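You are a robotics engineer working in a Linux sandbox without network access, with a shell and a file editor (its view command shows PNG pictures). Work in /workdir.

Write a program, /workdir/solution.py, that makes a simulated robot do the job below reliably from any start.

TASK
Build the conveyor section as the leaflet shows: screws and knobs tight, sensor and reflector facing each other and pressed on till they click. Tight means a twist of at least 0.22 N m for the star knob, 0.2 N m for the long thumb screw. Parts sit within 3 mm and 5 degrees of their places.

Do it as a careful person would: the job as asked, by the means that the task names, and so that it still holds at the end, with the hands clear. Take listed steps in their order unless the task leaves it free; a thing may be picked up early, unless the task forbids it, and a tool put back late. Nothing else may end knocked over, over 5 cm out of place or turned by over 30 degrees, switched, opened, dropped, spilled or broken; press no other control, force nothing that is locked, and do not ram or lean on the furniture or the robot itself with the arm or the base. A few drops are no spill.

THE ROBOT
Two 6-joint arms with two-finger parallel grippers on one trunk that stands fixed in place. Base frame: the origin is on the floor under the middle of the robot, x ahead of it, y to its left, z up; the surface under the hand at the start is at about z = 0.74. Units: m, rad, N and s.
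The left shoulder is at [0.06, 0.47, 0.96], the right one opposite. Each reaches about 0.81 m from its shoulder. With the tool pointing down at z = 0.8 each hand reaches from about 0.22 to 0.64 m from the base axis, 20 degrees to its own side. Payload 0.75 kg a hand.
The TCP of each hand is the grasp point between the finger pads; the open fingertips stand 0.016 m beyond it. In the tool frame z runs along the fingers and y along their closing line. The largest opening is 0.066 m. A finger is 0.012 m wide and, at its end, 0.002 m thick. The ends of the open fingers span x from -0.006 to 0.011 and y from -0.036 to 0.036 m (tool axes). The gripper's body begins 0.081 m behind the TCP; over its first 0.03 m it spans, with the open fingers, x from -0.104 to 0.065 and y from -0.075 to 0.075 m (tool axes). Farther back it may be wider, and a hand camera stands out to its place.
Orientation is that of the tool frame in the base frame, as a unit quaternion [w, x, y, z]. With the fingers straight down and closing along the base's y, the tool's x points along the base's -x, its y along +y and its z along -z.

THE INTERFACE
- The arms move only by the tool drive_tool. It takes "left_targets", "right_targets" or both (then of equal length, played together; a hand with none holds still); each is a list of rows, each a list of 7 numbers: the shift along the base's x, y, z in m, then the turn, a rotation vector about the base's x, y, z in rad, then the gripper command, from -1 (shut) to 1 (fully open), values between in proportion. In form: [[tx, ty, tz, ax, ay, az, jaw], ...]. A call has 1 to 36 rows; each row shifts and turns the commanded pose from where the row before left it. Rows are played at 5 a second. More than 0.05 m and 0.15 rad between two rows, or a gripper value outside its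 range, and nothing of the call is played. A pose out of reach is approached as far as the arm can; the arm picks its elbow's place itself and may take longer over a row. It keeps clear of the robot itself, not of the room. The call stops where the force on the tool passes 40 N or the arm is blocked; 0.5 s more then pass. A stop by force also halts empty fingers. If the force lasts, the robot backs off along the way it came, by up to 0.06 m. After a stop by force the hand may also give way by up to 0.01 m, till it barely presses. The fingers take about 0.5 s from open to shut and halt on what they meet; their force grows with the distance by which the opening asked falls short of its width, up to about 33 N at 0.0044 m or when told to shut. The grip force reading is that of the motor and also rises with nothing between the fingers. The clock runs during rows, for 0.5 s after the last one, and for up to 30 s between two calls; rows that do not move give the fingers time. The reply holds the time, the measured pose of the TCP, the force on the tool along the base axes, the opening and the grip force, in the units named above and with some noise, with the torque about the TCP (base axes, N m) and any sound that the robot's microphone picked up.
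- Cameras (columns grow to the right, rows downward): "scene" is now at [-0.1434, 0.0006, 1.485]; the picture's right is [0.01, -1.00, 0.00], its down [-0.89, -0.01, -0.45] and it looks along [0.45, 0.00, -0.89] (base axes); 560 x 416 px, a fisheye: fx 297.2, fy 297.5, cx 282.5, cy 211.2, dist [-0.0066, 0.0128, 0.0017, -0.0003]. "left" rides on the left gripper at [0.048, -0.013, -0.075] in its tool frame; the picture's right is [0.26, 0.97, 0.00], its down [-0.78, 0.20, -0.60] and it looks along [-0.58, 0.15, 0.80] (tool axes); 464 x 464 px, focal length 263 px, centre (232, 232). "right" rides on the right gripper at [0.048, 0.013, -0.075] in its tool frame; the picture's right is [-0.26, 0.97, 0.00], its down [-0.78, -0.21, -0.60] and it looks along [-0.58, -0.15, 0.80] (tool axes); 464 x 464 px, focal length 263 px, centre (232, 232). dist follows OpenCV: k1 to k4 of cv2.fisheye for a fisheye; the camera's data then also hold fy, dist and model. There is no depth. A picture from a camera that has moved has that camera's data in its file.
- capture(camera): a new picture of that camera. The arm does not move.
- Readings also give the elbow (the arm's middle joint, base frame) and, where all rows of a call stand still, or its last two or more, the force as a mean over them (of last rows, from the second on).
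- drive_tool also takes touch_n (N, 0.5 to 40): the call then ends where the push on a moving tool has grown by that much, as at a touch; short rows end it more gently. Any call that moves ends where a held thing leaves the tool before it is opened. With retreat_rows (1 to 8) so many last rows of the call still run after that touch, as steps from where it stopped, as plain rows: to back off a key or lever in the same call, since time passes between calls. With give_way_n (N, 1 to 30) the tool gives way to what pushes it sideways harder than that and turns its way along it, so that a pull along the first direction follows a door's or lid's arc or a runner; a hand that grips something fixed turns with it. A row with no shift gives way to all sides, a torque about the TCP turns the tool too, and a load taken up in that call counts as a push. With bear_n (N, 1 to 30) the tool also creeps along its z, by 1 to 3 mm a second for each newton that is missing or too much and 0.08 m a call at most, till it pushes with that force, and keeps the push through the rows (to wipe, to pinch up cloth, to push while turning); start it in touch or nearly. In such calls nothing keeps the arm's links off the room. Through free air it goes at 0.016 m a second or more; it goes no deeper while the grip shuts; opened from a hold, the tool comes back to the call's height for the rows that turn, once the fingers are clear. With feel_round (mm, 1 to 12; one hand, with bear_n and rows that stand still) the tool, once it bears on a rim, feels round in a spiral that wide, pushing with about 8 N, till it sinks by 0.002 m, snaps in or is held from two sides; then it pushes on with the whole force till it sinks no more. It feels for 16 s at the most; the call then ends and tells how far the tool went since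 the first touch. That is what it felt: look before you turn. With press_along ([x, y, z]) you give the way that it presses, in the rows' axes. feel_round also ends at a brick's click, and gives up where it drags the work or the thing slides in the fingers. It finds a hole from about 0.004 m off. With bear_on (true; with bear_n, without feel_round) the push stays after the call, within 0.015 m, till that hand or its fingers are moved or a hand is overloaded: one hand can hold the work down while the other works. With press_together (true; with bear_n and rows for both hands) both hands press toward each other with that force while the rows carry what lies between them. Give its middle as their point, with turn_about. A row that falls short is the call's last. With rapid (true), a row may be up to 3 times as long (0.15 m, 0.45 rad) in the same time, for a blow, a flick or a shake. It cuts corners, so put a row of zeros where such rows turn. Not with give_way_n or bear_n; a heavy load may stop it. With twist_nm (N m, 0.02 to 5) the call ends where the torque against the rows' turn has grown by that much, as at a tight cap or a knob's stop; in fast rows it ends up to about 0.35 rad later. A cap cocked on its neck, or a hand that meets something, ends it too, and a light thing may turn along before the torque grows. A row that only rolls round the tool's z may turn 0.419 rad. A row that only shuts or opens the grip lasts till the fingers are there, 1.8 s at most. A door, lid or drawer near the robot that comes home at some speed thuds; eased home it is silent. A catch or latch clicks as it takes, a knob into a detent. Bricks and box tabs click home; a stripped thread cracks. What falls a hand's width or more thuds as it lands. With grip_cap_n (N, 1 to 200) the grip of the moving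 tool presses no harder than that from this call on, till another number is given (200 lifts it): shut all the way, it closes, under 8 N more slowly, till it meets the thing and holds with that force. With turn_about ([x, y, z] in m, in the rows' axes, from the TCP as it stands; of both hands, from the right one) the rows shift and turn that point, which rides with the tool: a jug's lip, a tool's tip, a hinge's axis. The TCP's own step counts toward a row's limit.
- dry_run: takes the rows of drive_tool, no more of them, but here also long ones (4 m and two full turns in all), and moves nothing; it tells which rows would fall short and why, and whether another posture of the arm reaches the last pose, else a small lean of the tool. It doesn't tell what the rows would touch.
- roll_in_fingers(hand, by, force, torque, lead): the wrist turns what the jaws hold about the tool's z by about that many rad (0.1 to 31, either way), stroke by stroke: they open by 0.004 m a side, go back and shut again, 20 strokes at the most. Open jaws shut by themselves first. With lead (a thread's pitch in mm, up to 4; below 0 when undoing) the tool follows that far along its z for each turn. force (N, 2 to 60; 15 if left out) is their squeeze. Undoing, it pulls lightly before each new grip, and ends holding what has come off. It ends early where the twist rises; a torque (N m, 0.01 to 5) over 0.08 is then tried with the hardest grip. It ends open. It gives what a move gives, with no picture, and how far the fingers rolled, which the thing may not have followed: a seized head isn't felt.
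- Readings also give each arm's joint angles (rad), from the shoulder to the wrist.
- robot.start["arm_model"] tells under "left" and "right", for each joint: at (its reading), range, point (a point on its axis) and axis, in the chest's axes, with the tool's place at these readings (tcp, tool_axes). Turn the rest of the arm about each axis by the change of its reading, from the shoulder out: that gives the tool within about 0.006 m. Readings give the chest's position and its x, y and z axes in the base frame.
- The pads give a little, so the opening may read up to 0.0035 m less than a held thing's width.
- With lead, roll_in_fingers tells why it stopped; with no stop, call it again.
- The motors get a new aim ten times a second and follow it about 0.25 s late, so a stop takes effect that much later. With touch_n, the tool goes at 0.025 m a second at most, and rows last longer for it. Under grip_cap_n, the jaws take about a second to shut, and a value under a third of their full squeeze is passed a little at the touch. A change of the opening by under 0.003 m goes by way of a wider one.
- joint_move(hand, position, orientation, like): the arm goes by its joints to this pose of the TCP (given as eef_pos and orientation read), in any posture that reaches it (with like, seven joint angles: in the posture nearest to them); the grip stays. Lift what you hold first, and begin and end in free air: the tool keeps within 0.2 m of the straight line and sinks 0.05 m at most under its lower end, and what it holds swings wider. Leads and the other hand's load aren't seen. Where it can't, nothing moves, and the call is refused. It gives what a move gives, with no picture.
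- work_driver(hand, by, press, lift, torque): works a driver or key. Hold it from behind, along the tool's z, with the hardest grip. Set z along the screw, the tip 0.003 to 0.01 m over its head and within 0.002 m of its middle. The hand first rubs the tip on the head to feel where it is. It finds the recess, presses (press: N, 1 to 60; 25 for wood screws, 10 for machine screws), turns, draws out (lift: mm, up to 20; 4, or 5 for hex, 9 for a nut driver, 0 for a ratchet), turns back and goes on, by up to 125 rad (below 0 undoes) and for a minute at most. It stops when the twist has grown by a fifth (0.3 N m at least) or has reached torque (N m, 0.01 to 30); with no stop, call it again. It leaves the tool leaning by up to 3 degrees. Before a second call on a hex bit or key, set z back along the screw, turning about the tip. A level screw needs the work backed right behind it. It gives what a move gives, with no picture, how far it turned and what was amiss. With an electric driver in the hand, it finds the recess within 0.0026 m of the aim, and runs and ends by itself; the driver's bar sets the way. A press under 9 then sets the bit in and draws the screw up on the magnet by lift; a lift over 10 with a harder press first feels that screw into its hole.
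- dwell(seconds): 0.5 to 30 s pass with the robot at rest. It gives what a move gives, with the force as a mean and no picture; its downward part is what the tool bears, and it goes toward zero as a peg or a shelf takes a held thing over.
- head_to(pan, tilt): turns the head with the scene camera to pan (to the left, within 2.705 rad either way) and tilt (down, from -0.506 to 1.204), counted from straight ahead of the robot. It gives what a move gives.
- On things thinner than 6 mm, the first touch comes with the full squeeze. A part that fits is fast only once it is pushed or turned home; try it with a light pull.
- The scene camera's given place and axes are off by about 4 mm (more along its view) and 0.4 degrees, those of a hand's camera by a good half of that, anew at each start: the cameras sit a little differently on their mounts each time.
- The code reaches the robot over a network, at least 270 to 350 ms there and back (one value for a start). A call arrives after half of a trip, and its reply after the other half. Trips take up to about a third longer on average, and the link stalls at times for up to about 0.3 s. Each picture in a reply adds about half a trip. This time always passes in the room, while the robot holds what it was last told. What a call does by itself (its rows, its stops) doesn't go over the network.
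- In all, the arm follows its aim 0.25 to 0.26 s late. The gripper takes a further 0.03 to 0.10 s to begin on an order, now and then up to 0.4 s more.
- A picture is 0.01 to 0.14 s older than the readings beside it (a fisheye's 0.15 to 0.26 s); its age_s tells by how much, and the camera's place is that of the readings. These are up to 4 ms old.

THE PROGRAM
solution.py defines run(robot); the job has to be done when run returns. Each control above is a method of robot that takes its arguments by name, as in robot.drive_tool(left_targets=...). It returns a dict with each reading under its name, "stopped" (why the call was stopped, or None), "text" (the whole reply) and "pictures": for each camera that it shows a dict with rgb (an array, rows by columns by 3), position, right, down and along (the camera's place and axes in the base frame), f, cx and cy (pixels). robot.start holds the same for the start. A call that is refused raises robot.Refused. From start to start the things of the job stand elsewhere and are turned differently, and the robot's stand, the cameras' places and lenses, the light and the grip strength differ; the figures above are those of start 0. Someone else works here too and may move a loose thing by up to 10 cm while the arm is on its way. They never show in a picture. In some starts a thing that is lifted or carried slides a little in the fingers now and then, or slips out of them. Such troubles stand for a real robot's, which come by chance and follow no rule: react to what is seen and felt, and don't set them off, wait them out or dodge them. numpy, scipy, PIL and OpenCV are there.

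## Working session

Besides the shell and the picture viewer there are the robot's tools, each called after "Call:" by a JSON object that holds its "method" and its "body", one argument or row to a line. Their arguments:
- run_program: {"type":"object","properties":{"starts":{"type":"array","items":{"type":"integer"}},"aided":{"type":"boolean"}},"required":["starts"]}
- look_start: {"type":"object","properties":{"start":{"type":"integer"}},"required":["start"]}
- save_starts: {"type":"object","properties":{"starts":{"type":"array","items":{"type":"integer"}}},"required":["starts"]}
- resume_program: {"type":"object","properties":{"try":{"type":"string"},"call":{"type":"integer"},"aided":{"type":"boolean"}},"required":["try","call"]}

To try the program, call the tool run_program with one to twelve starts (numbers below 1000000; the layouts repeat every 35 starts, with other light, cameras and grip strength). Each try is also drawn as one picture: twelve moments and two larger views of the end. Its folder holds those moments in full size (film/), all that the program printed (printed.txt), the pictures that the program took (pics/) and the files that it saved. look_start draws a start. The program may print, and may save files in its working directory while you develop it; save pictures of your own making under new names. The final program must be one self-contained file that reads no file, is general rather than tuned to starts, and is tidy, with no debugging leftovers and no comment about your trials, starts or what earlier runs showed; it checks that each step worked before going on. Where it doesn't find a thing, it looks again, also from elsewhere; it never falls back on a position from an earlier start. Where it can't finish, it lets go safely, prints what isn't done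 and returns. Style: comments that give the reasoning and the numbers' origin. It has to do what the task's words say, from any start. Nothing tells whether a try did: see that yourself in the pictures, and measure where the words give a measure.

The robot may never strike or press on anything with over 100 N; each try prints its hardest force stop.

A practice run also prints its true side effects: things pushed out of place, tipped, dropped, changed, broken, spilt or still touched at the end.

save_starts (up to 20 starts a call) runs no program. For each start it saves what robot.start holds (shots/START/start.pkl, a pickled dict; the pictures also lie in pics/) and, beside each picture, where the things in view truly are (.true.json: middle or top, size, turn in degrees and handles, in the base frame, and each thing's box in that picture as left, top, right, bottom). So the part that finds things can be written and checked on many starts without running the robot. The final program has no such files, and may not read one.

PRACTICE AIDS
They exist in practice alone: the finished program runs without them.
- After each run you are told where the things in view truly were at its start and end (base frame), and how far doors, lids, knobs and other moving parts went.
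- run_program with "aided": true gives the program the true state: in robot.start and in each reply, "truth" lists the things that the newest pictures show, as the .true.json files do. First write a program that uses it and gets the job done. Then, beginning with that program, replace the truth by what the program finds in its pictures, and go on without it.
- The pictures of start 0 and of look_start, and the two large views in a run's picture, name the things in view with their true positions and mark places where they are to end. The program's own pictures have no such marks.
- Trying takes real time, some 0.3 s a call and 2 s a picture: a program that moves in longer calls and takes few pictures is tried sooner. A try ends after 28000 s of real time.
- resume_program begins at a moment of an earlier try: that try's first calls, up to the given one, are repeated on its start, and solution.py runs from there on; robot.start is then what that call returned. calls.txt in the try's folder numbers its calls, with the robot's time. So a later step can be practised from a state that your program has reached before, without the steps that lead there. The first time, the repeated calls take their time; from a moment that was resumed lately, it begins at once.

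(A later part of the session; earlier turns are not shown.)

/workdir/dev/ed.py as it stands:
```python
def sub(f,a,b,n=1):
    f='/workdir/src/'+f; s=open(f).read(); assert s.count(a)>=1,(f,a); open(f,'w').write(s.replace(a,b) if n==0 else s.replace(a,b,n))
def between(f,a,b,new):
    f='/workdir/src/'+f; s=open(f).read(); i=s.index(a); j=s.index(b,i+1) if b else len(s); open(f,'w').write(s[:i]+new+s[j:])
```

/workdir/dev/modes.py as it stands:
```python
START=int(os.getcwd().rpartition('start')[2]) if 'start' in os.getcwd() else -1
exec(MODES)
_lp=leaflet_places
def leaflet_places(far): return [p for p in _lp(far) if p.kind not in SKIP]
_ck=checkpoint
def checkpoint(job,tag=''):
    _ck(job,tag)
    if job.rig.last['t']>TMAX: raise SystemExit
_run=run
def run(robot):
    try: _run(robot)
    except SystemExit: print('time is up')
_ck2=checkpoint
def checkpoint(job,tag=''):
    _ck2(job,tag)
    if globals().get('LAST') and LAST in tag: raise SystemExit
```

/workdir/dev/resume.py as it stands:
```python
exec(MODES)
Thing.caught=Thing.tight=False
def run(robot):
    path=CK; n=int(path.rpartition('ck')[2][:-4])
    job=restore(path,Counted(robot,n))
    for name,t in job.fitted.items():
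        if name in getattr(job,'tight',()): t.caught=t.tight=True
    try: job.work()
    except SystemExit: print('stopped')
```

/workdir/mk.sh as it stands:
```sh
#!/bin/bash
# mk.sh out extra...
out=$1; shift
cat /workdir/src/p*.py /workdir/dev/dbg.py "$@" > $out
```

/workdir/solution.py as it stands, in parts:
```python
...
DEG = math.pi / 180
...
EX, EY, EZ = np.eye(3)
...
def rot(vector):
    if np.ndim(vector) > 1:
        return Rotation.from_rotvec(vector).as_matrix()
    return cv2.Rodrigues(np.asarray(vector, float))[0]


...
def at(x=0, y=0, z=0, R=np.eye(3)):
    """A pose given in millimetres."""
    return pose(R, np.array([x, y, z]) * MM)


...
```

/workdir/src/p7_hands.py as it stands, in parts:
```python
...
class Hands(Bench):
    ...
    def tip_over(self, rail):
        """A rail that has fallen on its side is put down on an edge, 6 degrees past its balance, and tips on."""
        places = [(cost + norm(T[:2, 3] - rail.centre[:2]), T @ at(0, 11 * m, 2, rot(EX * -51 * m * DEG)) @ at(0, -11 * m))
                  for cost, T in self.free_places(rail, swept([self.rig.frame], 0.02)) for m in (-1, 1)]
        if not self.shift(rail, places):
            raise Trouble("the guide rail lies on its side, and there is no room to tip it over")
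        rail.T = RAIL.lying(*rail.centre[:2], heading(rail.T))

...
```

```bash
cd /workdir && cat src/p5_robot.py
```

```text
# ---------------------------------------------------------------- the arms

OPEN = 0.066
PLANAR = [0, 1, 5]  # the parts of a nudge that keep a thing flat on the table
UNEXPLAINED = np.linalg.inv(spread(0.4, (0.25, 0.25, 0.1)))  # what is left of a frame sighting after calibration


class Trouble(Exception):
    """A step has failed; its caller tries again or reports it."""


def finger_lines(width):
    """The straight edges of both fingers in the tool frame, fitted to hand-camera pictures at six openings."""
    s = Shape(3)
    for m in (-1, 1):
        y = width / MM / 2 + 0.12
        s.path((8.3, m * y, 15.9), (-1.9, m * y, 15.9), (-25.3, m * (y + 6.4), -50))
        s.path((8.3, m * (y + 1), 15.9), (15.25, m * (y + 17.5), -20))
    return s


def finger_solids(width):
    """Corner points (tool frame) of each finger's wedge and of the block that carries it."""
    wedge = [(8.3, 0, 15.9), (-1.9, 0, 15.9), (8.3, 1, 15.9), (-30, 7.7, -63), (21, 31, -50), (21, 5, -50), (-30, 40, -63)]
    block = [(x, y, z) for y in (6, 48) for x, z in ((20, -41), (28, -47), (33, -54), (33, -60), (20, -66), (-12, -70))]
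    return [(np.array(corners) * MM + (0, width / 2, 0)) * (1, m, 1) for m in (-1, 1) for corners in (wedge, block)]


class Arm:
    """One arm. Its joints read a few degrees off, sag and stick; this class takes and gives true poses."""

    def __init__(self, rig, side):
        self.rig, self.side = rig, side
        self.offset = np.zeros(6)  # true joint angles less their readings
        m = SIGN[side]
        self.told_shoulder = np.array([0.06, 0.47 * m, 0.96])
        self.shoulder = self.told_shoulder.copy()  # where it must be for the true joint angles to fit
        self.told_mount = at(47.7, -12.67 * m, -75.25, rot(EZ * (90 - 14.866 * m) * DEG) @ rot(EX * -36.664 * DEG))
        self.mount = self.told_mount  # the camera's true pose in the tool frame
        self.mount_score = 0.4
        self.aim = self.told_joints()  # the joint angles that the commanded pose stands for
        self.jaw = 1.0
        self.thing = None  # the part that it holds
        self.held = self.gripped = None  # that part's pose in the tool frame: as last seen, and as first gripped
        self.origin = None  # where it was taken from
        self.grip_width = 0.0
        self.keenness = 0.6  # the score that a true fit reaches with this camera in this light
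        self.trim = np.zeros((6, 2))  # per joint: corrections to the modelled sag and friction
        self.trim_spread = np.tile(np.diag([4e-3, 2e-3]) ** 2, (6, 1, 1))

    # -- what is read

    def reading(self, name):
        return np.array(self.rig.last[f"{self.side}_{name}"], float)

    def told_joints(self):
        """Joint readings, sharpened with the TCP reading, which has one more decimal."""
        m = -SIGN[self.side]
        q = self.reading("joint angles")[[0, 1, 3, 4, 5, 6]] * (m, 1, 1, m, 1, m)
        T, J = forward(self.told_shoulder, q)
        w, x, y, z = self.reading("orientation")
        told = pose(Rotation.from_quat([x, y, z, w]).as_matrix(), self.reading("eef_pos"))
        scale = np.repeat([1 / 5e-5, 1 / 6e-4], 3)
        A = np.vstack([J * scale[:, None], np.eye(6) / 4e-4])
        return q + np.linalg.lstsq(A, np.r_[gap(told, T) * scale, np.zeros(6)], rcond=None)[0]

    def joints(self):
        return self.told_joints() + self.offset

    def tool(self):
        return forward(self.shoulder, self.joints())[0]

    def stretch(self, T):
        """Distance from shoulder to wrist; the straight arm has 0.606 m."""
        return norm(T[:3, 3] - HAND * T[:3, 2] - self.shoulder)

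    def azimuth(self, point):
        return math.atan2(point[1] - self.shoulder[1], point[0] - self.shoulder[0])

    def width(self):
        return float(self.reading("gripper_width"))

    def look(self):
        view = View(self.rig.call("capture", camera=self.side)["pictures"][self.side])
        view.told_joints = inverse(self.told_shoulder, view.T @ inv(self.told_mount))
        view.side, view.width = self.side, self.width()
        self.place_view(view)
        for solid in finger_solids(view.width):
            corners = view.pixels(carry(view.tool, solid)).clip(-2000, 2500)
            cv2.fillConvexPoly(view.blind, cv2.convexHull(corners.astype(np.int32)), 1)
        view.blind = cv2.dilate(view.blind, np.ones((7, 7), np.uint8))
        return view

    def place_view(self, view):
        view.tool = forward(self.shoulder, view.told_joints + self.offset)[0]
        view.T = view.tool @ self.mount

    def find_mount(self, view):
        """Finds how the camera sits on the hand from where the fingers appear in its picture."""
        lines, blind = finger_lines(view.width), view.blind
        view.blind, view.T = np.zeros_like(blind), self.told_mount
        grid = np.arange(-8.25, 8.3, 0.75) * MM  # it sits up to 6 mm from its given place
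        slides = np.array([(x, y, z) for x in grid for y in grid for z in grid[::2]])
        scores = view.agreement(lines.points + slides[:, None], lines.tangents)
        eye = self.told_mount[:3, 3]
        lines.points = lines.points - eye  # so that the fit turns about the camera
        for _ in range(5):
            slide = slides[np.argmax(scores)]
            scores[np.linalg.norm(slides - slide, axis=1) < 2.5 * MM] = -1
            found = fit(view, lines, pose(p=eye + slide), spread(2.5, 0.2), pose(p=eye), (5, 3, 2, 1.5, 1.0, 1.0))
            if found.score > self.mount_score:
                self.mount, self.mount_score = inv(found.T @ pose(p=-eye)) @ self.told_mount, found.score
        say("   mount", self.side, "%.2f" % self.mount_score, mmdeg(gap(self.mount, self.told_mount)))
        view.blind = blind
        self.place_view(view)

    # -- moving

    def lag(self, q, way):
        """How far the aim must lie beyond q for the joints to get there going this way (-1 to 1 each).
        Sag and friction are from slow to-and-fro moves at three reaches."""
        T = forward(self.shoulder, q)[0]
        out = norm((T[:3, 3] - 0.12 * T[:3, 2] - self.shoulder)[:2])
        sag = np.array([0, -0.041 * out, -0.0085, 0, 0, 0])
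        friction = np.array([0.002 + 0.007 * out, 0.029 * out, 0.0085, 0.0015, 0.001, 0.0035])
        return sag + self.trim[:, 0] + way * (friction + self.trim[:, 1])

    def aim_for(self, q, way):
        """The joint angles to command for true angles q. An aim past a joint's range would stop every move."""
        return np.clip(q - self.offset + self.lag(q, way), JOINT_LOW + 0.01, JOINT_HIGH - 0.01)

    def learn_lag(self, before, way):
        """A Kalman step on the trims from where the joints came to rest in free air."""
        q = self.told_joints()
        way = np.where(np.abs(q - before) > 0.002, np.where(np.abs(way) == 1, way, np.sign(q - before)), way)
        surprise = self.aim - q - self.lag(q + self.offset, way)
        self.trim_spread += np.diag([0.7e-3, 0.2e-3]) ** 2
        for j in np.flatnonzero(np.abs(way) == 1):
            h = np.array([1, way[j]])
            gain = self.trim_spread[j] @ h / (h @ self.trim_spread[j] @ h + 0.003 ** 2)
            self.trim[j] += gain * np.clip(surprise[j], -0.02, 0.02)
            self.trim_spread[j] -= np.outer(gain, h @ self.trim_spread[j])

    def reset_aim(self):
        """Takes the load off the arm and makes the commanded pose known again, by a joint move to where it is."""
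        q = self.joints()
        aim = self.aim_for(q, 0)
        T = forward(self.told_shoulder, aim)[0]
        x, y, z, w = Rotation.from_matrix(T[:3, :3]).as_quat()
        m = -SIGN[self.side]
        try:
            self.rig.call("joint_move", hand=self.side, position=T[:3, 3].tolist(), orientation=[w, x, y, z],
                          like=np.insert(aim * (m, 1, 1, m, 1, m), 2, 0).tolist())
            self.aim = aim
        except Trouble:  # close to the robot's own body only rows are allowed
            self.follow([q], free=False)

    def rows(self, path):
        """Rows that lead through these true joint angles, with sag and friction allowed for."""
        rows, last, way = [], self.joints(), np.zeros(6)
        for q in path:
            # A joint that need not move is aimed at the middle of its friction, where it stays put.
            moving = np.abs(q - last) > 0.0012
            way = np.where(moving, np.sign(q - last), way)
            last = np.where(moving, q, last)
            aim = self.aim_for(q, way)
            step = gap(forward(self.told_shoulder, aim)[0], forward(self.told_shoulder, self.aim)[0])
            count = math.ceil(max(norm(step[:3]) / 0.049, norm(step[3:]) / 0.147, 1))
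            rows += [[*(step / count).tolist(), self.jaw]] * count
            self.aim = aim
        return rows, way

    def play(self, rows, **options):
        """Plays rows and tells why they were stopped, if they were."""
        for k in range(0, len(rows), 36):
            reply = self.rig.call("drive_tool", **{self.side + "_targets": rows[k:k + 36]}, **options)
            stopped = reply["stopped"] or ("out of reach" if "out of reach" in reply["text"] else None)
            if stopped:
                self.aim = self.told_joints()
                if self.thing and "left the tool" in stopped:
                    raise Trouble(f"the {self.thing.name} slipped out of the fingers")
                return stopped
        return None

    def follow(self, path, free=True, **options):
        before = self.told_joints()
        rows, way = self.rows(path)
        stopped = self.play(rows, **options)
        if free and not stopped:
            self.learn_lag(before, way)
        return stopped

    def line(self, start, goal, speed):
        """Joint angles along a straight line of the tool, easing in and out."""
        d = gap(goal, start)
        count = math.ceil(max(norm(d[:3]) / (speed * 0.2), norm(d[3:]) / 0.1, 1))
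        return [inverse(self.shoulder, nudged(start, d * s)) for s in ease(count)]

    def move(self, goal, speed=0.12, **options):
        return self.follow(self.line(self.tool(), goal, speed), **options)

    def settle(self, goal, within=0.8 * MM, tries=4):
        """Corrects a short way until the TCP reads close to the goal."""
        for _ in range(tries):
            error = gap(goal, self.tool())
            if norm(error[:3]) < within and norm(error[3:]) < 0.5 * DEG:
                break
            self.move(goal)

    def route(self, goal, step):
        """Tool poses from here to the goal along a straight line of the joints (so within their ranges), at an
        evenly changing height. Every second one is the end of a row."""
        start = self.tool()
        a, b = (inverse(self.shoulder, T) for T in (start, goal))
        shares = np.r_[0, ease(math.ceil(max(norm(gap(goal, start)[:3]) / step, np.abs(b - a).max() / 0.125, 1)))]
        shares = np.interp(np.arange(0, len(shares) - 0.9, 0.5), np.arange(len(shares)), shares)
        poses = [forward(self.shoulder, a + (b - a) * s)[0] for s in shares]
        return [at_height(T, start[2, 3] * (1 - s) + goal[2, 3] * s) for T, s in zip(poses, shares)]

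    def set_jaws(self, width):
        """The opening that the fingers take during the next rows."""
        self.jaw = float(np.clip(2 * width / OPEN - 1, -1, 1))

    def grip(self, width):
        self.set_jaws(width)
        self.play([[0] * 6 + [self.jaw]])
        return self.width()

    def holds(self):
        """A grip that has gone slack is given a moment, to see whether the fingers close on the part again."""
        if self.thing and self.reading("finger_force") < 8:
            self.rig.call("dwell", seconds=1.0)
        return self.thing is not None and self.width() > self.grip_width - 0.005

    def roll(self, to, step=0.42, **options):
        """Turns the last joint alone to this angle."""
        turn = self.aim_for(np.r_[self.joints()[:5], to], 0)[5] - self.aim[5]
        count = max(1, math.ceil(abs(turn) / step))
        axis = forward(self.told_shoulder, self.aim)[0][:3, 2]
        self.aim = self.aim + np.eye(6)[5] * turn
        return self.play([[0, 0, 0, *(axis * turn / count).tolist(), self.jaw]] * count, rapid=step > 0.147, **options)

    def twist(self):
        """The torque against a forward roll, less the wrist's own friction (it reads 0.07 N m when turning freely)."""
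        return float(-self.reading("ft_torque") @ self.tool()[:3, 2]) - 0.07

    def bear_round(self, wanted):
        """Rolls on in small steps until the wanted twist is borne, and gives the highest twist. Sliding fingers
        bite best where a knob's lobes spread them, which comes round every 0.63 rad, but they also walk off sideways."""
        self.reset_aim()
        start, gripped, highest = self.joints()[5], self.tool(), 0.0
        for turn in np.arange(0.03, 0.7, 0.035):
            self.roll(start + turn, 0.12)
            highest = max(highest, self.twist())
            say("     bear %.3f %.2f" % (self.joints()[5] - start, self.twist()), mmdeg(gap(self.tool(), gripped))[:2])
            if highest >= wanted or norm(gap(self.tool(), gripped)[:2]) > 3 * MM:
                break
        return highest

    def tug(self):
        """A light pull upward; tells whether the held part comes along. One that is fast gives by 2 mm at most."""
        self.reset_aim()
        low = self.tool()
        for up in (3, 5.5, 8):  # in steps, so that a loose screw stays in its hole
            self.follow([inverse(self.shoulder, raised(low, up * MM))] * 2, free=False)
            if comes := gap(self.tool(), low)[2] > 3.3 * MM:
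                break
        say("   tug %.1f" % (gap(self.tool(), low)[2] / MM), up, self.reading("wrist_force"))
        self.reset_aim()
        return comes


def ease(count):
    """Shares of a move at the end of each row: full rows in the middle, shorter ones at both ends."""
    steps = np.ones(count) if count < 3 else np.r_[0.5, np.ones(count - 1), 0.4, 0.1]
    return np.cumsum(steps) / steps.sum()


class Rig:
    """Both arms, and a least-squares estimate of their errors from all sightings of the frame.
    Each arm has nine unknowns (six joint offsets and its shoulder's place); the frame has three
    for each spell in which it stood still."""

    def __init__(self, robot):
        self.robot, self.last = robot, robot.start
        self.arms = {side: Arm(self, side) for side in SIGN}
        self.spells, self.sightings = [], []
        self.doubt = None
        self.heard = ""  # all sounds since this was last cleared

    def call(self, name, **arguments):
        try:
            reply = getattr(self.robot, name)(**arguments)
        except self.robot.Refused as refusal:
            raise Trouble(f"a move was refused ({refusal})") from None
        self.last = {**self.last, **reply}
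        self.heard += f" {reply.get('heard') or ''}"
        return reply

    @property
    def frame(self):
        return self.spells[-1]["pose"]

    def frame_moved(self, shift, turn, to=None):
        """Begins a new spell: the frame is now within these deviations of the given pose, or of its last."""
        self.spells.append(dict(pose=self.frame if to is None else to, expected=to,
                                weight=np.diag(np.array([shift, shift, turn]) ** -2)))
        self.solve()

    def effects(self, arm, told_joints, spell):
        """The camera's pose, and how the unknowns nudge the frame as seen by it against its estimate."""
        tool, J = forward(arm.shoulder, told_joints + arm.offset)
        lever = np.eye(6)
        lever[:3, 3:] = np.cross(np.eye(3), self.spells[spell]["pose"][:3, 3] - tool[:3, 3]).T
        H, k = np.zeros((6, 18 + 3 * len(self.spells))), 9 * (arm.side == "right")
        H[:, k:k + 9] = np.c_[lever @ J, np.eye(6, 3)]
        H[PLANAR, 18 + 3 * spell + np.arange(3)] = -1
        return tool @ arm.mount, H

    def frame_prior(self, view):
        H = self.effects(self.arms[view.side], view.told_joints, len(self.spells) - 1)[1]
        return np.linalg.inv(H @ self.doubt @ H.T + UNEXPLAINED)

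    def absorb(self, view, found):
        weight = found.sureness @ np.linalg.inv(np.eye(6) + UNEXPLAINED @ found.sureness)
        self.sightings.append((self.arms[view.side], view.told_joints, len(self.spells) - 1,
                               inv(view.T) @ found.T, weight))
        self.solve()
        self.arms[view.side].place_view(view)

    def solve(self):
        unknowns = np.eye(18 + 3 * len(self.spells))
        for _ in range(4):
            terms = []  # (residual, its derivative by the unknowns, weight)
            for k, arm in zip((0, 9), self.arms.values()):
                # Seen in practice: the wrist joints read off by degrees, the others by under one,
                # and in front of the shoulder the TCP still lies within a few millimetres of its reading.
                terms.append((arm.offset, unknowns[k:k + 6], np.diag((np.array([1, 0.6, 0.7, 3, 3, 3]) * DEG) ** -2)))
                ahead = pose(DOWN, (0.45, arm.told_shoulder[1], 0.8))
                T, J = forward(arm.shoulder, inverse(arm.told_shoulder, ahead) + arm.offset)
                terms.append((gap(T, ahead)[:3], np.c_[J[:3], np.eye(3)] @ unknowns[k:k + 9], np.eye(3) / 0.005 ** 2))
            for k, spell in enumerate(self.spells):
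                H, expected = unknowns[18 + 3 * k:21 + 3 * k], spell["expected"]
                if expected is None:
                    H, expected = H - unknowns[15 + 3 * k:18 + 3 * k], self.spells[k - 1]["pose"]
                terms.append((gap(spell["pose"], expected)[PLANAR], H, spell["weight"]))
            for arm, told_joints, k, seen, weight in self.sightings:
                camera, H = self.effects(arm, told_joints, k)
                terms.append((gap(camera @ seen, self.spells[k]["pose"]), H, weight))
            self.doubt = np.linalg.inv(sum(H.T @ W @ H for _, H, W in terms))
            step = -self.doubt @ sum(H.T @ W @ r for r, H, W in terms)
            for k, arm in zip((0, 9), self.arms.values()):
                arm.offset, arm.shoulder = arm.offset + step[k:k + 6], arm.shoulder + step[k + 6:k + 9]
            for spell, (x, y, turn) in zip(self.spells, step[18:].reshape(-1, 3)):
                spell["pose"] = nudged(spell["pose"], np.array([x, y, 0, 0, 0, turn]))
            if np.abs(step).max() < 2e-4:
                break
```

```bash
cd /workdir && cat src/p6_bench.py
```

```text
# ---------------------------------------------------------------- moving about and looking

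SPARE = 0.012  # how much wider than a part the fingers come down
DECK = np.array([0.212, 0.833])  # front and top of the deck under the arms, with the berth that dry_run shows it is given


@lru_cache(maxsize=None)
def hand_points(width_mm):
    """Points on the fingers, and a coarser grid on the gripper's body and camera, in the tool frame."""
    fingers = []
    for m in (-1, 1):
        for z in np.arange(16, -64, -5.0):
            back = 16 - z
            for x, y in ((8.3 + 0.25 * back, 0), (8.3 + 0.2 * back, 1 + 0.46 * back),
                         (-2 - 0.36 * back, 0.1 * back), (-2 - 0.3 * back, 1 + 0.46 * back)):
                fingers.append((x, m * (width_mm / 2 + y), z))
        fingers += [(x, m * (width_mm / 2 + y), z) for y in (8, 20, 33, 46) for x, z in ((22, -43), (33, -56))]
    xs, ys = np.linspace(-104, 65, 13), np.linspace(-75, 75, 11)
    body = [(x, y, z) for x in xs for y in ys for z in (-81, -110, -140)
            if z == -81 or x in xs[[0, -1]] or y in ys[[0, -1]]]
    body += [(x, y, -68) for x in (38, 52) for y in (-30, -15, 0, 15, 30)]
    body += [(x, y, z) for x in (-35, 35) for y in (-35, 35) for z in (-175, -215)]  # the wrist
    return np.array(fingers) * MM, np.array(body) * MM


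def clearance(points, solids, least=0.02):
    """The least distance of the points from the table, the deck and the solids (shape, pose), up to a limit."""
    least = min(least, points[:, 2].min() - TABLE, np.linalg.norm((points[:, ::2] - DECK).clip(0), axis=1).min())
    for shape, T in solids:
        local = carry(inv(T), points)
        near = ((local > shape.bounds[0] - least) & (local < shape.bounds[1] + least)).all(1)
        if near.any():
            least = min(least, shape.distance(local[near]).min())
    return least


def cramp(T, width, solids):
    """What it costs that the hand at T is close to the solids; infinite if it is too close.
    The arm's few degrees of error move its body more than its fingers, so that needs more room."""
    fingers, body = (clearance(carry(T, points), solids, 0.012) / MM for points in hand_points(round(width / MM)))
    if fingers < 1.5 or body < 4:
        return np.inf
    return max(1 - fingers / 5, (11 - body) / 5, 0) + 2 * max(7.5 - body, 0)


def viewpoint(arm, point, distance, yaw=0.0, lean=0.0, tip=0.0):
    """A tool pose that shows the point above the fingers in the picture. The tool leans away
    from the shoulder at least by lean, and further if it cannot reach otherwise."""
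    for lean in np.arange(lean, 60 * DEG, 3 * DEG):
        R = rot(EZ * arm.azimuth(point)) @ rot(EY * -lean) @ rot(EX * tip) @ rot(EZ * yaw) @ DOWN
        sight = unit([-0.27, 0.1 * SIGN[arm.side], 1])
        T = pose(R, point - R @ (sight * distance + arm.mount[:3, 3]))
        if arm.stretch(T) < 0.585:
            break
    return T


class Bench:
    """What is known of the things on the table, and the looking that keeps it true."""

    def __init__(self, rig):
        self.rig, self.arms, self.things = rig, list(rig.arms.values()), []
        self.busy = None  # the arm that is out over the table
        self.head_fix = np.eye(4)  # takes what the head's camera sees to where the hands find it
        self.top = None  # the cells of the bench's top
        self.lost_at = {}  # for a kind of part, where one last went missing

    def solids(self, without=None):
        for thing in self.things:
            if thing.seat is not None:
                thing.T = self.rig.frame @ thing.seat
        frame = [(FRAME, self.rig.frame)] if self.rig.spells else []
        return frame + [(t.shape, t.T) for t in self.things if t is not without]

    def nearest_arm(self, point, favour=0.03):
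        """The arm that is out already counts as nearer by the favour."""
        return min(self.arms, key=lambda arm: norm(arm.shoulder - point) - favour * (arm is self.busy))

    def go(self, arm, goal):
        """Takes the hand to a pose, rising only where something is in the way. A part is carried low and slowly."""
        solids, start = self.solids(arm.thing), arm.tool()
        points = np.vstack(hand_points(round(max(arm.width(), (arm.jaw + 1) / 2 * OPEN) / MM)))
        steps = arm.route(goal, 0.024 if arm.thing else 0.04)
        floors = np.array([T[2, 3] for T in steps])
        if arm.thing:
            points = np.vstack([points, carry(arm.held, arm.thing.shape.skin)])
            floors[1:-1] = floors.min()

        def clear(T):
            # The arm trails its rows, so the middle of a way needs more room than its ends. 21 mm clear the empty rack.
            room = min(0.021, 0.002 + 0.3 * min(norm(T[:3, 3] - end[:3, 3]) for end in (start, goal)))
            return clearance(carry(T, points), solids, 0.022) > room

        needs = np.array([floors[0]] + [next((z for z in np.arange(floor, 1.15, 0.008) if clear(at_height(T, z))), np.inf)
                                        for T, floor in zip(steps[1:], floors[1:])])
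        if np.isinf(needs).any():
            raise Trouble(f"the {arm.side} arm found no clear way")
        # Rows cut corners, so the hand is up a row before each obstacle and stays up for a row after it.
        apart = np.abs(np.subtract.outer(*[np.arange(len(steps))] * 2))
        heights = (needs - 0.02 * (apart - 2 * (needs > floors)).clip(0)).max(1)
        over = [at_height(T, z) for T, z in zip(steps, heights)]
        up, down = (arm.line(A, B, 0.12) if abs(A[2, 3] - B[2, 3]) > 0.003 else [] for A, B in ((start, over[0]), (over[-1], goal)))
        stopped = arm.follow(up + [inverse(arm.shoulder, T) for T in over[2::2]] + down)
        if stopped:
            raise Trouble(f"the {arm.side} arm was stopped on its way ({stopped})")

    def park(self, arm):
        self.go(arm, pose(rot(EZ * 0.5 * SIGN[arm.side]) @ DOWN, (0.3, 0.6 * SIGN[arm.side], 1.0)))

    def use(self, arm):
        """Only one arm is out over the table at a time."""
        if self.busy not in (None, arm):
            self.park(self.busy)
        self.busy = arm

    def look(self, arm, without=None):
        view = arm.look()
        view.screens = self.solids(without)
        return view

    def look_at(self, kind, T, distance, arm=None, yaw=0.0):
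        """A hand picture of a place. Long parts get to lie across the picture, where the fingers hide none of them."""
        centre = carry(T, kind.shape.middle)
        arm = arm or self.nearest_arm(centre)
        if kind in (RAIL, ROLLER, STOP):
            yaw += np.clip(wrap(2 * (heading(T) - arm.azimuth(centre)) + math.pi * (kind is not STOP)) / 2, -1.1, 1.1)
        self.use(arm)
        if not arm.thing:
            arm.set_jaws(OPEN)
        self.go(arm, viewpoint(arm, centre, distance, yaw))
        return self.look(arm)

    def overview(self, pan=0.0, tilt=0.85):
        """The whole bench from the head, with the arms out of the way."""
        self.use(None)
        self.rig.call("head_to", pan=pan, tilt=tilt)
        self.rig.call("dwell", seconds=0.5)
        view = View(self.rig.call("capture", camera="scene")["pictures"]["scene"])
        view.T = self.head_fix @ view.T
        return Overview(view)

    # -- the frame

    def find_frame(self):
        """Finds the leaflet, which is in the way of the hands, and the frame."""
        for pan, tilt in ((0, 0.85), (0.25, 1.0), (-0.25, 0.7)):
            sight = self.overview(pan, tilt)
            leaflet = sight.find_large(LEAFLET, 0.77, range(-40, 41, 2))
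            if leaflet.score > 0.5:  # true fits score over 0.6
                self.things = [t for t in self.things if t.kind is not LEAFLET] + [Thing(LEAFLET, leaflet.T)]
                sight.view.blind |= sight.silhouette(LEAFLET.shape, leaflet.T)
            frame = sight.find_large(BASE, 0.48, range(0, 360, 3))
            self.rig.note("scene frame", sight.view, frame, Thing(BASE, frame.T))
            if frame.score > 0.38:  # true fits score over 0.45, false ones about 0.3
                self.rig.frame_moved(0.01, 0.02, flat(*frame.T[:2, 3], heading(frame.T)))
                return
        raise Trouble("the frame was not found")

    def sight_frame(self, view, least=None):
        """Finds the frame in a hand picture and feeds it to the filter. Gives its pose as seen, or None."""
        rig = self.rig
        prior = rig.frame_prior(view)
        deviation = np.sqrt(np.diag(np.linalg.inv(prior)))
        if deviation[3:5].max() > 0.7 * DEG:
            starts = search_aim(view, FRAME, rig.frame)
        elif deviation[:2].max() > 2.5 * MM:
            starts = search(view, FRAME, rig.frame, 2.5 * deviation[:2].max(), np.linspace(-2.5, 2.5, 9) * deviation[5])
        else:
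            starts = [rig.frame]
        fits = [fit(view, FRAME, T, prior, rig.frame, (8, 6, 4, 3, 2, 1.5, 1.5)) for T in starts]
        found = max(fits, key=lambda f: f.score, default=Fit(None))
        rig.note("frame", view, found, None)
        view.frame_score = found.score
        if found.count < 40 and deviation[:2].max() < 2.5 * MM:  # it is all but hidden, and was seen a moment ago
            return rig.frame
        if found.count < 40 or found.score < (least or 0.65 * rig.arms[view.side].keenness):
            return None
        seen = inv(view.T) @ found.T
        rig.absorb(view, found)
        return view.T @ seen

    def calibrate(self, arm):
        """Looks at the frame from several sides, which shows how far each joint reads off."""
        self.use(arm)
        scores = []
        for yaw, lean, tip, distance in ((0, 15, 0, 0.32), (-55, 25, 15, 0.27), (55, 5, -15, 0.27), (0, 0, 0, 0.22),
                                         (30, 25, 0, 0.3), (-30, 10, 0, 0.3), (0, 30, 0, 0.35)):
            self.go(arm, viewpoint(arm, carry(self.rig.frame, (0, 0, 0.04)), distance, yaw * DEG, lean * DEG, tip * DEG))
            view = self.look(arm)
            arm.find_mount(view)
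            if self.sight_frame(view, 0.44) is not None:  # true fits score 0.48 to 0.85
                scores.append(view.frame_score)
            if len(scores) == 4:
                arm.keenness = np.mean(scores)
                return
        raise Trouble(f"the {arm.side} hand camera could not make out the frame")

    def check_frame(self):
        """Looks at the frame from above. If it is not where it was, it is sought close by, and then from the head."""
        for attempt in range(3):
            view = self.look_at(BASE, self.rig.frame, 0.26 + 0.03 * attempt, self.busy)
            if self.sight_frame(view) is not None:
                return
            self.rig.frame_moved(0.015, 0.06)
            if self.sight_frame(view) is not None:
                return
            if attempt == 1:
                self.find_frame()
        raise Trouble("the frame could not be made out")

    # -- the loose parts

    def missing(self, kind):
        return STOCK[kind][0] - sum(t.kind is kind for t in self.things)

    def take_stock(self, view, strictness=1.2):
        """Notes the missing parts that a hand picture shows whole: the large ones first, and the best fits first."""
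        sight = Overview(view, self.top)
        sight.account_for(view.screens)
        self.rig.note("stock", view, Fit(None), None)
        near = grown(self.top, 5) & (np.linalg.norm(level(GRID, 0) - view.T[:3, 3], axis=2) < 0.48)
        for large in (True, False):
            finds = [(kind, found) for kind in STOCK if self.missing(kind) and (kind.shape.size > 0.1) == large
                     for found in sight.find(kind, self.missing(kind) + 2, near)]
            while finds:
                merits = [sight.merit(kind, found) / STOCK[kind][1] * (self.missing(kind) > 0) for kind, found in finds]
                kind, found = finds.pop(np.argmax(merits))
                say("   merit %.2f" % max(merits), kind.name, carry(found.T, kind.shape.middle)[:2], "score %.2f" % found.score)
                if max(merits) < strictness:
                    break
                self.things.append(Thing(kind, found.T))
                sight.account_for([(kind.shape, found.T)])
                view.screens = view.screens + [(kind.shape, found.T)]

    def seek(self, kinds):
        """Looks closely wherever the head sees something that might be a missing part. What is still missing
        is sought again from other sides, all over the bench, and less and less strictly."""
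        for yaw, strictness in ((0.0, 1.5), (0.8, 1.2), (-0.8, 0.85)):
            if not any(self.missing(kind) for kind in kinds):
                break
            sight = self.overview()
            self.top = sight.bench
            reach = np.min([np.linalg.norm(GRID - arm.shoulder[:2], axis=2) for arm in self.arms], 0) < 0.8
            for kind in kinds:
                sight.account_for(self.solids())
                for guess in sight.guesses(kind, 2 * STOCK[kind][0] + 3, grown(self.top, 5) & reach):
                    sight.account_for(self.solids())
                    if self.missing(kind) and sight.tint(kind, guess) > 0.15:
                        say("guess", kind.name, guess[:2, 3], "%.2f" % sight.tint(kind, guess))
                        self.take_stock(self.look_at(kind, guess, 0.22 + 0.45 * kind.shape.size, yaw=yaw), strictness)
            for y, x in product((-0.5, -0.3, -0.1, 0.1, 0.3, 0.5), (0.33, 0.48, 0.63)) if yaw > 0 else ():
                if any(self.missing(kind) for kind in kinds if kind is not BLOCK):
                    say("sweep", x, y, [k.name for k in kinds if self.missing(k)])
                    self.take_stock(self.look_at(KNOB, flat(x, y), 0.33), strictness)

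    def locate(self, view, thing, span, turns):
        """Fits a lying part near where it is thought to be; tells whether it is there."""
        if thing.kind is ROLLER and thing.seat is not None:  # its slot tells more than its shiny sides
            seen = self.sight_frame(view)
            thing.T = (self.rig.frame if seen is None else seen) @ thing.seat
            fits = [fit(view, thing.shape, thing.T, spread(0.7, 0.3), reaches=(3, 2, 1.5, 1.5))]
        else:
            fits = [fit(view, thing.shape, T, thing.kind.freedom(span), reaches=(4, 3, 2, 1.5, 1.5))
                    for rest in thing.kind.rests(thing.T) for T in search(view, thing.shape, rest, span, turns, 6)]
        found = max(fits, key=lambda f: f.score, default=Fit(None))
        self.rig.note(thing.name, view, found, thing)
        if found.score < 0.5 * self.rig.arms[view.side].keenness or found.count < 0.35 * thing.shape.count:
            return False
        thing.T = found.T
        if thing.seat is not None:
            thing.seat = inv(self.rig.frame) @ found.T
        return True

    def inspect(self, thing, arm=None):
        """Looks at a part from above, to learn just how it lies. If it is gone, looks round the place for it."""
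        view = self.look_at(thing.kind, thing.T, 0.17 + 0.3 * thing.shape.size, arm)
        turns = np.arange(0, 360 / thing.kind.turns, 8) if thing.kind.turns != 2 else np.arange(-6, 7, 2)
        if not self.locate(view, thing, 0.012, turns * DEG):
            self.lose(thing)
        return view

    def hunt(self, kind, spot, yaw=0.0):
        """Looks at a spot from three sides for a part that may lie there any way up, or on top of something."""
        arm, sights = self.nearest_arm(spot), []
        self.use(arm)
        arm.set_jaws(OPEN)
        for turn, tip, distance in ((0, 0, 0.3), (-50, 22, 0.28), (50, -22, 0.28)):
            self.go(arm, viewpoint(arm, level(spot[:2], 0.02), distance, yaw + turn * DEG, tip=tip * DEG))
            view = self.look(arm)
            self.take_stock(view)
            if not self.missing(kind):
                return
            sights.append(Overview(view, self.top))
            sights[-1].account_for(view.screens)
        found = find_anyhow(sights, kind, spot)
        self.rig.note("hunt " + kind.name, view, found, Thing(kind, found.T)) if found.count else None
        if found.score > 0.53 * arm.keenness:  # false fits reach 0.48
            self.things.append(Thing(kind, righted(kind, found.T)))
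            self.things[-1].doubtful = True

    def seek_near(self, thing, spot):
        """Forgets where a part was and looks for it round a spot. A hunt that led astray once is not repeated."""
        self.things.remove(thing)
        self.lost_at[thing.kind] = spot
        self.take_stock(self.look_at(KNOB, flat(*spot[:2]), 0.36))
        if self.missing(thing.kind) and not thing.doubtful:
            self.hunt(thing.kind, spot)

    def lose(self, thing):
        self.seek_near(thing, thing.centre)
        raise Trouble(f"the {thing.name} is no longer where it was")

    def blocked(self):
        """The cells that are off the bench or taken by things that are not known, such as the rollers' rack."""
        sight = self.overview()
        sight.account_for(self.solids(), 3)
        return sight.blocked()

    def free_places(self, thing, kept_clear):
        """Poses in which a part would lie on free bench, each with a cost that is higher if it is cramped."""
        kind, places = thing.kind, []
        free = ~(self.blocked() | cells_under(self.solids(thing)) | kept_clear)
        for yaw in np.arange(0, 180, {RAIL: 10, KNOB: 180, STOP: 30}.get(kind, 45)) * DEG:
            fits, roomy = (overlap(free, grown(footprint(kind, yaw), cells))[::3, ::3] > 0.999 for cells in (5, 7))
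            for half in (0, math.pi)[:1 + (kind.turns == 1)]:
                T = kind.lying(0, 0, yaw + half)
                places += [(0.1 * (not wide), shifted(T, (*point, 0))) for point, wide in zip(GRID[::3, ::3][fits], roomy[fits])]
        return places
```

```bash
cd /workdir && python3 - <<'E'
exec(open('dev/ed.py').read())
sub('p7_hands.py',"T @ at(0, 11 * m, 2, rot(EX * -51 * m * DEG))","T @ at(0, 11 * m, 3.5, rot(EX * -51 * m * DEG))")
E
cat > /tmp/m.py <<'E'
MODES="""SKIP=(); COLLECT=False; TMAX=3300; LAST='far star knob'; CK='/workdir/runs/033_start1033/ck669.pkl'"""
E
ls runs/033_start1033/ck669.pkl; ./mk.sh solution.py /tmp/m.py dev/modes.py dev/resume.py; python3 dev/lint.py solution.py | head
```

```text
runs/033_start1033/ck669.pkl
unused local T spins
unused local axis spins
unused local z box
unused local length solids
unused local radius solids
unused local z knob_shape
unused local point grasps
unused local width grasps
unused local leans grasps
unused local cost grasps
```

Call:
{"method": "resume_program", "body": {
  "try": "033_start1033",
  "call": 669
}}

```text
start 1033: the program ran to its end; ended at 1441 s after 49 calls; force stops 0; side effects: none; picture: runs/035_start1033/film.png
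truly, at the start (base frame, m): conveyor frame middle [0.533, 0.141, 0.785], turned -96.0 degrees; short steel roller middle [0.313, 0.466, 0.762], turned -89.0 degrees; short steel roller middle [0.363, 0.467, 0.762], turned -89.0 degrees; short steel roller middle [0.413, 0.467, 0.762], turned -89.0 degrees; short steel roller middle [0.463, 0.468, 0.762], turned -89.0 degrees; short steel roller middle [0.513, 0.468, 0.762], turned -89.0 degrees; short steel roller middle [0.726, 0.44, 0.754], turned -83.0 degrees; guide rail middle [0.291, 0.147, 0.751], turned -88.0 degrees; guide rail middle [0.368, 0.154, 0.751], turned -96.0 degrees; end stop middle [0.544, -0.132, 0.762], turned 27.0 degrees; star knob middle [0.454, -0.092, 0.752], turned -64.0 degrees; star knob middle [0.423, -0.36, 0.752], turned 161.0 degrees; long thumb screw middle [0.314, -0.082, 0.75], turned -48.0 degrees; long thumb screw middle [0.651, -0.26, 0.749], turned 4.0 degrees; light sensor middle [0.348, -0.387, 0.76], turned -127.0 degrees; reflector middle [0.306, -0.279, 0.76], turned -75.0 degrees
truly, at the end (base frame, m): conveyor frame middle [0.405, 0.203, 0.785], turned -92.0 degrees; short steel roller middle [0.405, 0.2, 0.786], turned -2.0 degrees; short steel roller middle [0.409, 0.301, 0.786], turned -2.0 degrees; short steel roller middle [0.412, 0.35, 0.786], turned 178.0 degrees; short steel roller middle [0.407, 0.25, 0.786], turned -2.0 degrees; short steel roller middle [0.404, 0.151, 0.786], turned -2.0 degrees; short steel roller middle [0.402, 0.1, 0.786], turned -2.0 degrees; guide rail middle [0.483, 0.223, 0.807], turned -92.0 degrees; guide rail middle [0.328, 0.229, 0.807], turned -92.0 degrees; end stop middle [0.4, 0.053, 0.804], turned -93.0 degrees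; star knob middle [0.454, -0.092, 0.752], turned -64.0 degrees; star knob middle [0.423, -0.36, 0.752], turned 161.0 degrees; long thumb screw middle [0.363, 0.047, 0.809], turned 109.0 degrees; long thumb screw middle [0.435, 0.045, 0.809], turned 108.0 degrees; light sensor middle [0.348, -0.387, 0.76], turned -127.0 degrees; reflector middle [0.306, -0.279, 0.76], turned -75.0 degrees
stopped
```

```bash
cd /workdir && cat runs/035_start1033/log.txt | cut -c1-170; cat runs/035_start1033/printed.txt | head
```

```text
== checkpoint 669 fitting the near rail t=1354
1363.7 p1 guide rail left score 0.63 n 273 [11.6  3.4 -0.8  0.   0.   0.4]
shift guide rail [0.44 0.63 0.75] 0 left 2.78 10
1376.0 p2 guide rail left score 0.66 n 183 [-0.3 -0.9 -0.4  0.1  0.1 -0. ]
  grip 21.7 of 22.0 [ 0.  -0.1  0.8  0.1 -0.2  0.2]
   slid? 0.58 0.62 157 [ 1.1 -0.3 -0.6 -0.6  0.1 -0.1]
1384.0 p3 held guide rail left score 0.58 n 159 [-0.  -0.2 -0.   0.3 -0.   0.1]
   slid? 0.54 0.56 159 [-1.4 -0.   0.6 -0.   0.  -0.1]
1388.7 p4 held guide rail left score 0.54 n 160 [ 0.1  0.1 -0.2  0.1 -0.1  0. ]
  set down [ 0.4 -0.8 -4.5 -0.6 -0.   0.3]
1403.5 p5 guide rail left score 0.87 n 273 [  0.5 -13.   -0.7  -0.    0.    0.3]
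plan guide rail left 0.05 0 34
1408.0 p6 guide rail left score 0.84 n 184 [-0.6 -0.4 -0.1  0.1  0.2 -0. ]
  grip 21.6 of 22.0 [-0.4 -0.7  0.7 -0.1 -0.1  0.2]
   slid? 0.81 0.83 160 [ 0.7 -0.3 -1.  -0.5  0.  -0.2]
1417.2 p7 held guide rail left score 0.81 n 159 [-0.1 -0.2  0.2  0.2 -0.2  0.1]
   slid? 0.79 0.82 157 [ 0.5 -0.5 -1.2 -0.2  0.2 -0.2]
1423.4 p8 held guide rail left score 0.79 n 158 [-0.2 -0.1  0.2 -0.1 -0.1  0.1]
1423.4 p9 frame left score 0.84 n 65 [-0.2 -0.5  0.3  0.  -0.1  0.1]
  align [ -0.2   0.4 -39.9  -0.1  -0.4   0.1] lean 0
   slid? 0.82 0.84 157 [ 0.3 -0.4 -1.  -0.4  0.2 -0.2]
1426.7 p10 held guide rail left score 0.82 n 158 [-0.2 -0.2  0.3 -0.1 -0.2  0.1]
1426.7 p11 frame left score 0.74 n 60 [ 0.2 -0.  -0.  -0.   0.   0.2]
  align [  0.6  -0.2 -39.   -0.1   0.2   0.1] lean 0
   peck 0 [0. 0.] [-0.7 -0.1 28.5 -0.2 -0.  -0.1]
  down [ 0.3  1.   0.5 -0.  -0.2  0.1] [-1.2  1.1 12.7]
1440.2 p12 frame left score 0.75 n 57 [-0.   0.   0.  -0.1  0.1 -0. ]
1440.2 p13 seated guide rail left score 0.86 n 177 [ 0.   0.9  1.1  0.3 -0.1  0.3]
== checkpoint 718 fitting the far star knob t=1440
stopped
```

```bash
cd /workdir && cat > /tmp/m.py <<'E'
MODES="""SKIP=(); COLLECT=False; TMAX=3300; LAST='far rail'; CK='/workdir/runs/033_start1039/ck244.pkl'"""
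E
ls runs/033_start1039/ck244.pkl; grep -n "== checkpoint" runs/033_start1039/log.txt | head -12; ./mk.sh solution.py /tmp/m.py dev/modes.py dev/resume.py
```

```text
runs/033_start1039/ck244.pkl
1:== checkpoint 0 finding the parts t=0
73:== checkpoint 51 bringing the frame near t=161
119:== checkpoint 113 fitting the roller 1 t=292
138:== checkpoint 140 fitting the roller 2 t=333
157:== checkpoint 166 fitting the roller 3 t=373
176:== checkpoint 192 fitting the roller 4 t=412
195:== checkpoint 218 fitting the roller 5 t=452
214:== checkpoint 244 fitting the roller 6 t=492
220:== checkpoint 263 fitting the roller 6 t=530
226:== checkpoint 272 fitting the roller 6 t=545
241:== checkpoint 301 fitting the roller 6 t=595
244:== checkpoint 307 fitting the roller 6 t=639
```

Call:
{"method": "resume_program", "body": {
  "try": "033_start1039",
  "call": 244
}}

```text
start 1039: the program ran to its end; ended at 635 s after 59 calls; force stops 0; side effects: none; picture: runs/036_start1039/film.png
truly, at the start (base frame, m): conveyor frame middle [0.511, 0.13, 0.785], turned -90.0 degrees; short steel roller middle [0.333, 0.451, 0.762], turned -88.0 degrees; short steel roller middle [0.383, 0.452, 0.762], turned -88.0 degrees; short steel roller middle [0.433, 0.454, 0.762], turned -88.0 degrees; short steel roller middle [0.483, 0.456, 0.762], turned -88.0 degrees; short steel roller middle [0.533, 0.457, 0.762], turned -88.0 degrees; short steel roller middle [0.747, 0.402, 0.754], turned -103.0 degrees; guide rail middle [0.317, 0.132, 0.751], turned -89.0 degrees; guide rail middle [0.378, 0.161, 0.751], turned -84.0 degrees; end stop middle [0.33, -0.092, 0.762], turned -167.0 degrees; star knob middle [0.592, -0.246, 0.752], turned 82.0 degrees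; star knob middle [0.284, -0.299, 0.752], turned -66.0 degrees; long thumb screw middle [0.64, -0.182, 0.75], turned 136.0 degrees; long thumb screw middle [0.437, -0.154, 0.749], turned 135.0 degrees; light sensor middle [0.355, -0.271, 0.76], turned -59.0 degrees; reflector middle [0.348, -0.383, 0.76], turned 20.0 degrees
truly, at the end (base frame, m): conveyor frame middle [0.371, 0.192, 0.785], turned -86.0 degrees; short steel roller middle [0.366, 0.29, 0.786], turned 3.0 degrees; short steel roller middle [0.362, 0.34, 0.786], turned 4.0 degrees; short steel roller middle [0.37, 0.24, 0.786], turned 4.0 degrees; short steel roller middle [0.371, 0.19, 0.786], turned 4.0 degrees; short steel roller middle [0.376, 0.14, 0.786], turned 4.0 degrees; short steel roller middle [0.834, 0.34, 0.754], turned -125.0 degrees; guide rail middle [0.427, 0.575, 0.751], turned 0.0 degrees; guide rail middle [0.428, 0.621, 0.751], turned 0.0 degrees; end stop middle [0.33, -0.092, 0.762], turned -167.0 degrees; star knob middle [0.592, -0.246, 0.752], turned 82.0 degrees; star knob middle [0.284, -0.299, 0.752], turned -66.0 degrees; long thumb screw middle [0.64, -0.182, 0.75], turned 136.0 degrees; long thumb screw middle [0.437, -0.154, 0.749], turned 135.0 degrees; light sensor middle [0.355, -0.271, 0.76], turned -59.0 degrees; reflector middle [0.348, -0.383, 0.76], turned 20.0 degrees
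While fitting the roller 6: the roller slipped out of the fingers.
While fitting the roller 6: neither hand can bring the roller to its place.
While fitting the roller 6: neither hand can bring the roller to its place.
While fitting the roller 6: neither hand can bring the roller to its place.
While fitting the roller 6: neither hand can bring the roller to its place.
While fitting the roller 6: neither hand can bring the roller to its place.
Not done: roller 6, end stop, far thumb screw, near thumb screw, far rail, near rail, far star knob, near star knob, reflector, light sensor.
```

```bash
cd /workdir && cat runs/036_start1039/log.txt | cut -c1-190 | head -40; ls runs/036_start1039/v; sed -n 1,80p runs/036_start1039/replies.txt | cut -c1-400
```

```text
== checkpoint 244 fitting the roller 6 t=492
 496.9 p1 roller left score 0.63 n 146 [-0.   0.2  0.2  0.1 -0.   0.2]
shift roller [0.38 0.68 0.75] 0 left 6.04 29
 515.3 p2 roller left score 0.72 n 98 [-0.4  0.2 -0.2  0.1 -0.   0. ]
  sink 8.0 [ 1.8 -0.3  2.7 -0.2 -0.6 -0.1]
  grip 26.8 of 28.0 [ 1.7  0.2  2.4 -0.1 -0.6  0.3]
TROUBLE fitting the roller 6 the roller slipped out of the fingers 
 540.5 p3 stock left score 0.00 n 0 None
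   merit 0.23 roller [0.83 0.34] score 0.66
 543.3 p4 stock left score 0.00 n 0 None
   merit 0.00 roller [0.83 0.34] score 0.75
 547.6 p5 stock left score 0.00 n 0 None
   merit 1.73 roller [0.83 0.34] score 0.64
   merit 0.00 roller [0.82 0.28] score 0.49
== checkpoint 273 fitting the roller 6 t=548
 552.2 p6 roller left score 0.50 n 158 [-0.   0.2 -0.1  0.1 -0.1  0.1]
TROUBLE fitting the roller 6 neither hand can bring the roller to its place 
== checkpoint 279 fitting the roller 6 t=561
 571.5 p7 roller left score 0.51 n 158 [ 0.  -0.  -0.   0.1 -0.1  0.3]
TROUBLE fitting the roller 6 neither hand can bring the roller to its place 
== checkpoint 285 fitting the roller 6 t=580
 589.8 p8 roller left score 0.49 n 158 [ 0.   0.2  0.   0.1 -0.1 -0. ]
TROUBLE fitting the roller 6 neither hand can bring the roller to its place 
== checkpoint 291 fitting the roller 6 t=598
 608.0 p9 roller left score 0.50 n 158 [-0.1 -0.3 -0.1  0.1 -0.   0.2]
TROUBLE fitting the roller 6 neither hand can bring the roller to its place 
== checkpoint 297 fitting the roller 6 t=616
 626.4 p10 roller left score 0.52 n 160 [-0.1  0.1  0.   0.1 -0.1  0.1]
TROUBLE fitting the roller 6 neither hand can bring the roller to its place 
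001.jpg
001.pkl
002.jpg
002.pkl
003.jpg
003.pkl
004.jpg
004.pkl
005.jpg
005.pkl
006.jpg
006.pkl
007.jpg
007.pkl
008.jpg
008.pkl
009.jpg
009.pkl
010.jpg
010.pkl
#245 drive_tool {'left_targets': 13}
t: 496.9
left_eef_pos: [0.6882, 0.4034, 0.8721]
left_orientation: [0.171, 0.114, 0.979, 0.007]
left_wrist_force: [-11.7, 0.1, 0.4]
left_ft_torque: [0.01, -0.06, 0.07]
left_gripper_width: 0.066
left_finger_force: 0.0
left_joint angles: [0.11, 0.874, 0.0, 0.852, -0.014, 1.073, -0.119]
left_elbow: [0.3297, 0.442, 1.1068]
right_eef_pos: [0.2907, -0.6066, 0.9996]
right_orientation: [-0.011, 0.241, 0.97, -0.042]
right_wrist_force: [0.8, 0.0, -0.2]
right_ft_torque: [-0.05, -0.04, 0.02]
right_gripper_width: 0.066
right_finger_force: 0.1
right_joint angles: [-0.469, -0.276, 0.0, 2.07, -0.089, 1.353, 0.035]
right_elbow: [0.0396, -0.4587, 1.2657]
left joints allow a turn about the tool's z of: [2.793, -3.142]
chest position: [0.0001, -0.0001, 0.9599]
chest axes: [[1.0, 0.0, 0.0], [0.0, 1.0, 0.0], [0.0, 0.0, 1.0]]
head pan, tilt: [0.002, 0.852]
#247 drive_tool {'left_targets': 14}
t: 502.6
left_eef_pos: [0.3031, 0.5953, 1.0025]
left_orientation: [-0.006, -0.25, 0.968, 0.003]
left_wrist_force: [5.1, 1.7, 0.8]
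left_ft_torque: [0.0, -0.04, -0.04]
left_gripper_width: 0.066
left_finger_force: 0.1
left_joint angles: [-0.469, -0.253, 0.0, 2.037, -0.009, 1.37, 0.038]
left_elbow: [0.0441, 0.4618, 1.2632]
right_eef_pos: [0.2907, -0.6066, 0.9996]
right_orientation: [-0.011, 0.241, 0.97, -0.042]
right_wrist_force: [0.0, -0.5, 0.4]
right_ft_torque: [0.01, -0.02, -0.03]
right_gripper_width: 0.066
right_finger_force: 0.1
right_joint angles: [-0.469, -0.276, 0.0, 2.07, -0.089, 1.353, 0.035]
right_elbow: [0.0396, -0.4587, 1.2657]
left joints allow a turn about the tool's z of: [2.967, -2.967]
chest position: [0.0001, -0.0001, 0.9599]
chest axes: [[1.0, 0.0, 0.0], [0.0, 1.0, 0.0], [0.0, 0.0, 1.0]]
head pan, tilt: [0.002, 0.852]
#248 head_to {'pan': 0.0, 'tilt': 0.85}
t: 504.0
left_eef_pos: [0.3028, 0.5952, 1.0025]
left_orientation: [-0.007, -0.25, 0.968, 0.003]
left_wrist_force: [2.9, 1.2, 1.2]
left_ft_torque: [-0.01, -0.05, -0.06]
left_gripper_width: 0.066
left_finger_force: 0.1
left_joint angles: [-0.469, -0.253, 0.0, 2.037, -0.009, 1.372, 0.038]
left_elbow: [0.0441, 0.4618, 1.2632]
right_eef_pos: [0.2907, -0.6066, 0.9996]
right_orientation: [-0.011, 0.241, 0.97, -0.042]
right_wrist_force: [-0.4, 0.1, 0.2]
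right_ft_torque: [-0.01, 0.01, 0.0]
right_gripper_width: 0.066
right_finger_force: 0.1
right_joint angles: [-0.469, -0.276, 0.0, 2.07, -0.089, 1.353, 0.035]
right_elbow: [0.0396, -0.4587, 1.2657]
chest position: [0.0001, -0.0001, 0.9599]
chest axes: [[1.0, 0.0, 0.0], [0.0, 1.0, 0.0], [0.0, 0.0, 1.0]]
head pan, tilt: [0.002, 0.852]
#249 dwell {'seconds': 0.5}
t: 505.4
left_eef_pos: [0.3026, 0.5952, 1.0024]
left_orientation: [-0.007, -0.25, 0.968, 0.003]
left_wrist_force: [2.5, 0.2, 0.6]
left_mean force: [3.0, 1.25, 0.54]
left_ft_torque: [-0.01, -0.06, -0.1]
left_gripper_width: 0.066
left_finger_force: 0.0
left_joint angles: [-0.469, -0.255, 0.0, 2.037, -0.009, 1.372, 0.038]
left_elbow: [0.0441, 0.4618, 1.2632]
right_eef_pos: [0.2907, -0.6066, 0.9996]
right_orientation: [-0.011, 0.241, 0.97, -0.042]
right_wrist_force: [1.0, 0.3, 0.1]
right_mean force: [0.09, -0.21, -0.24]
```

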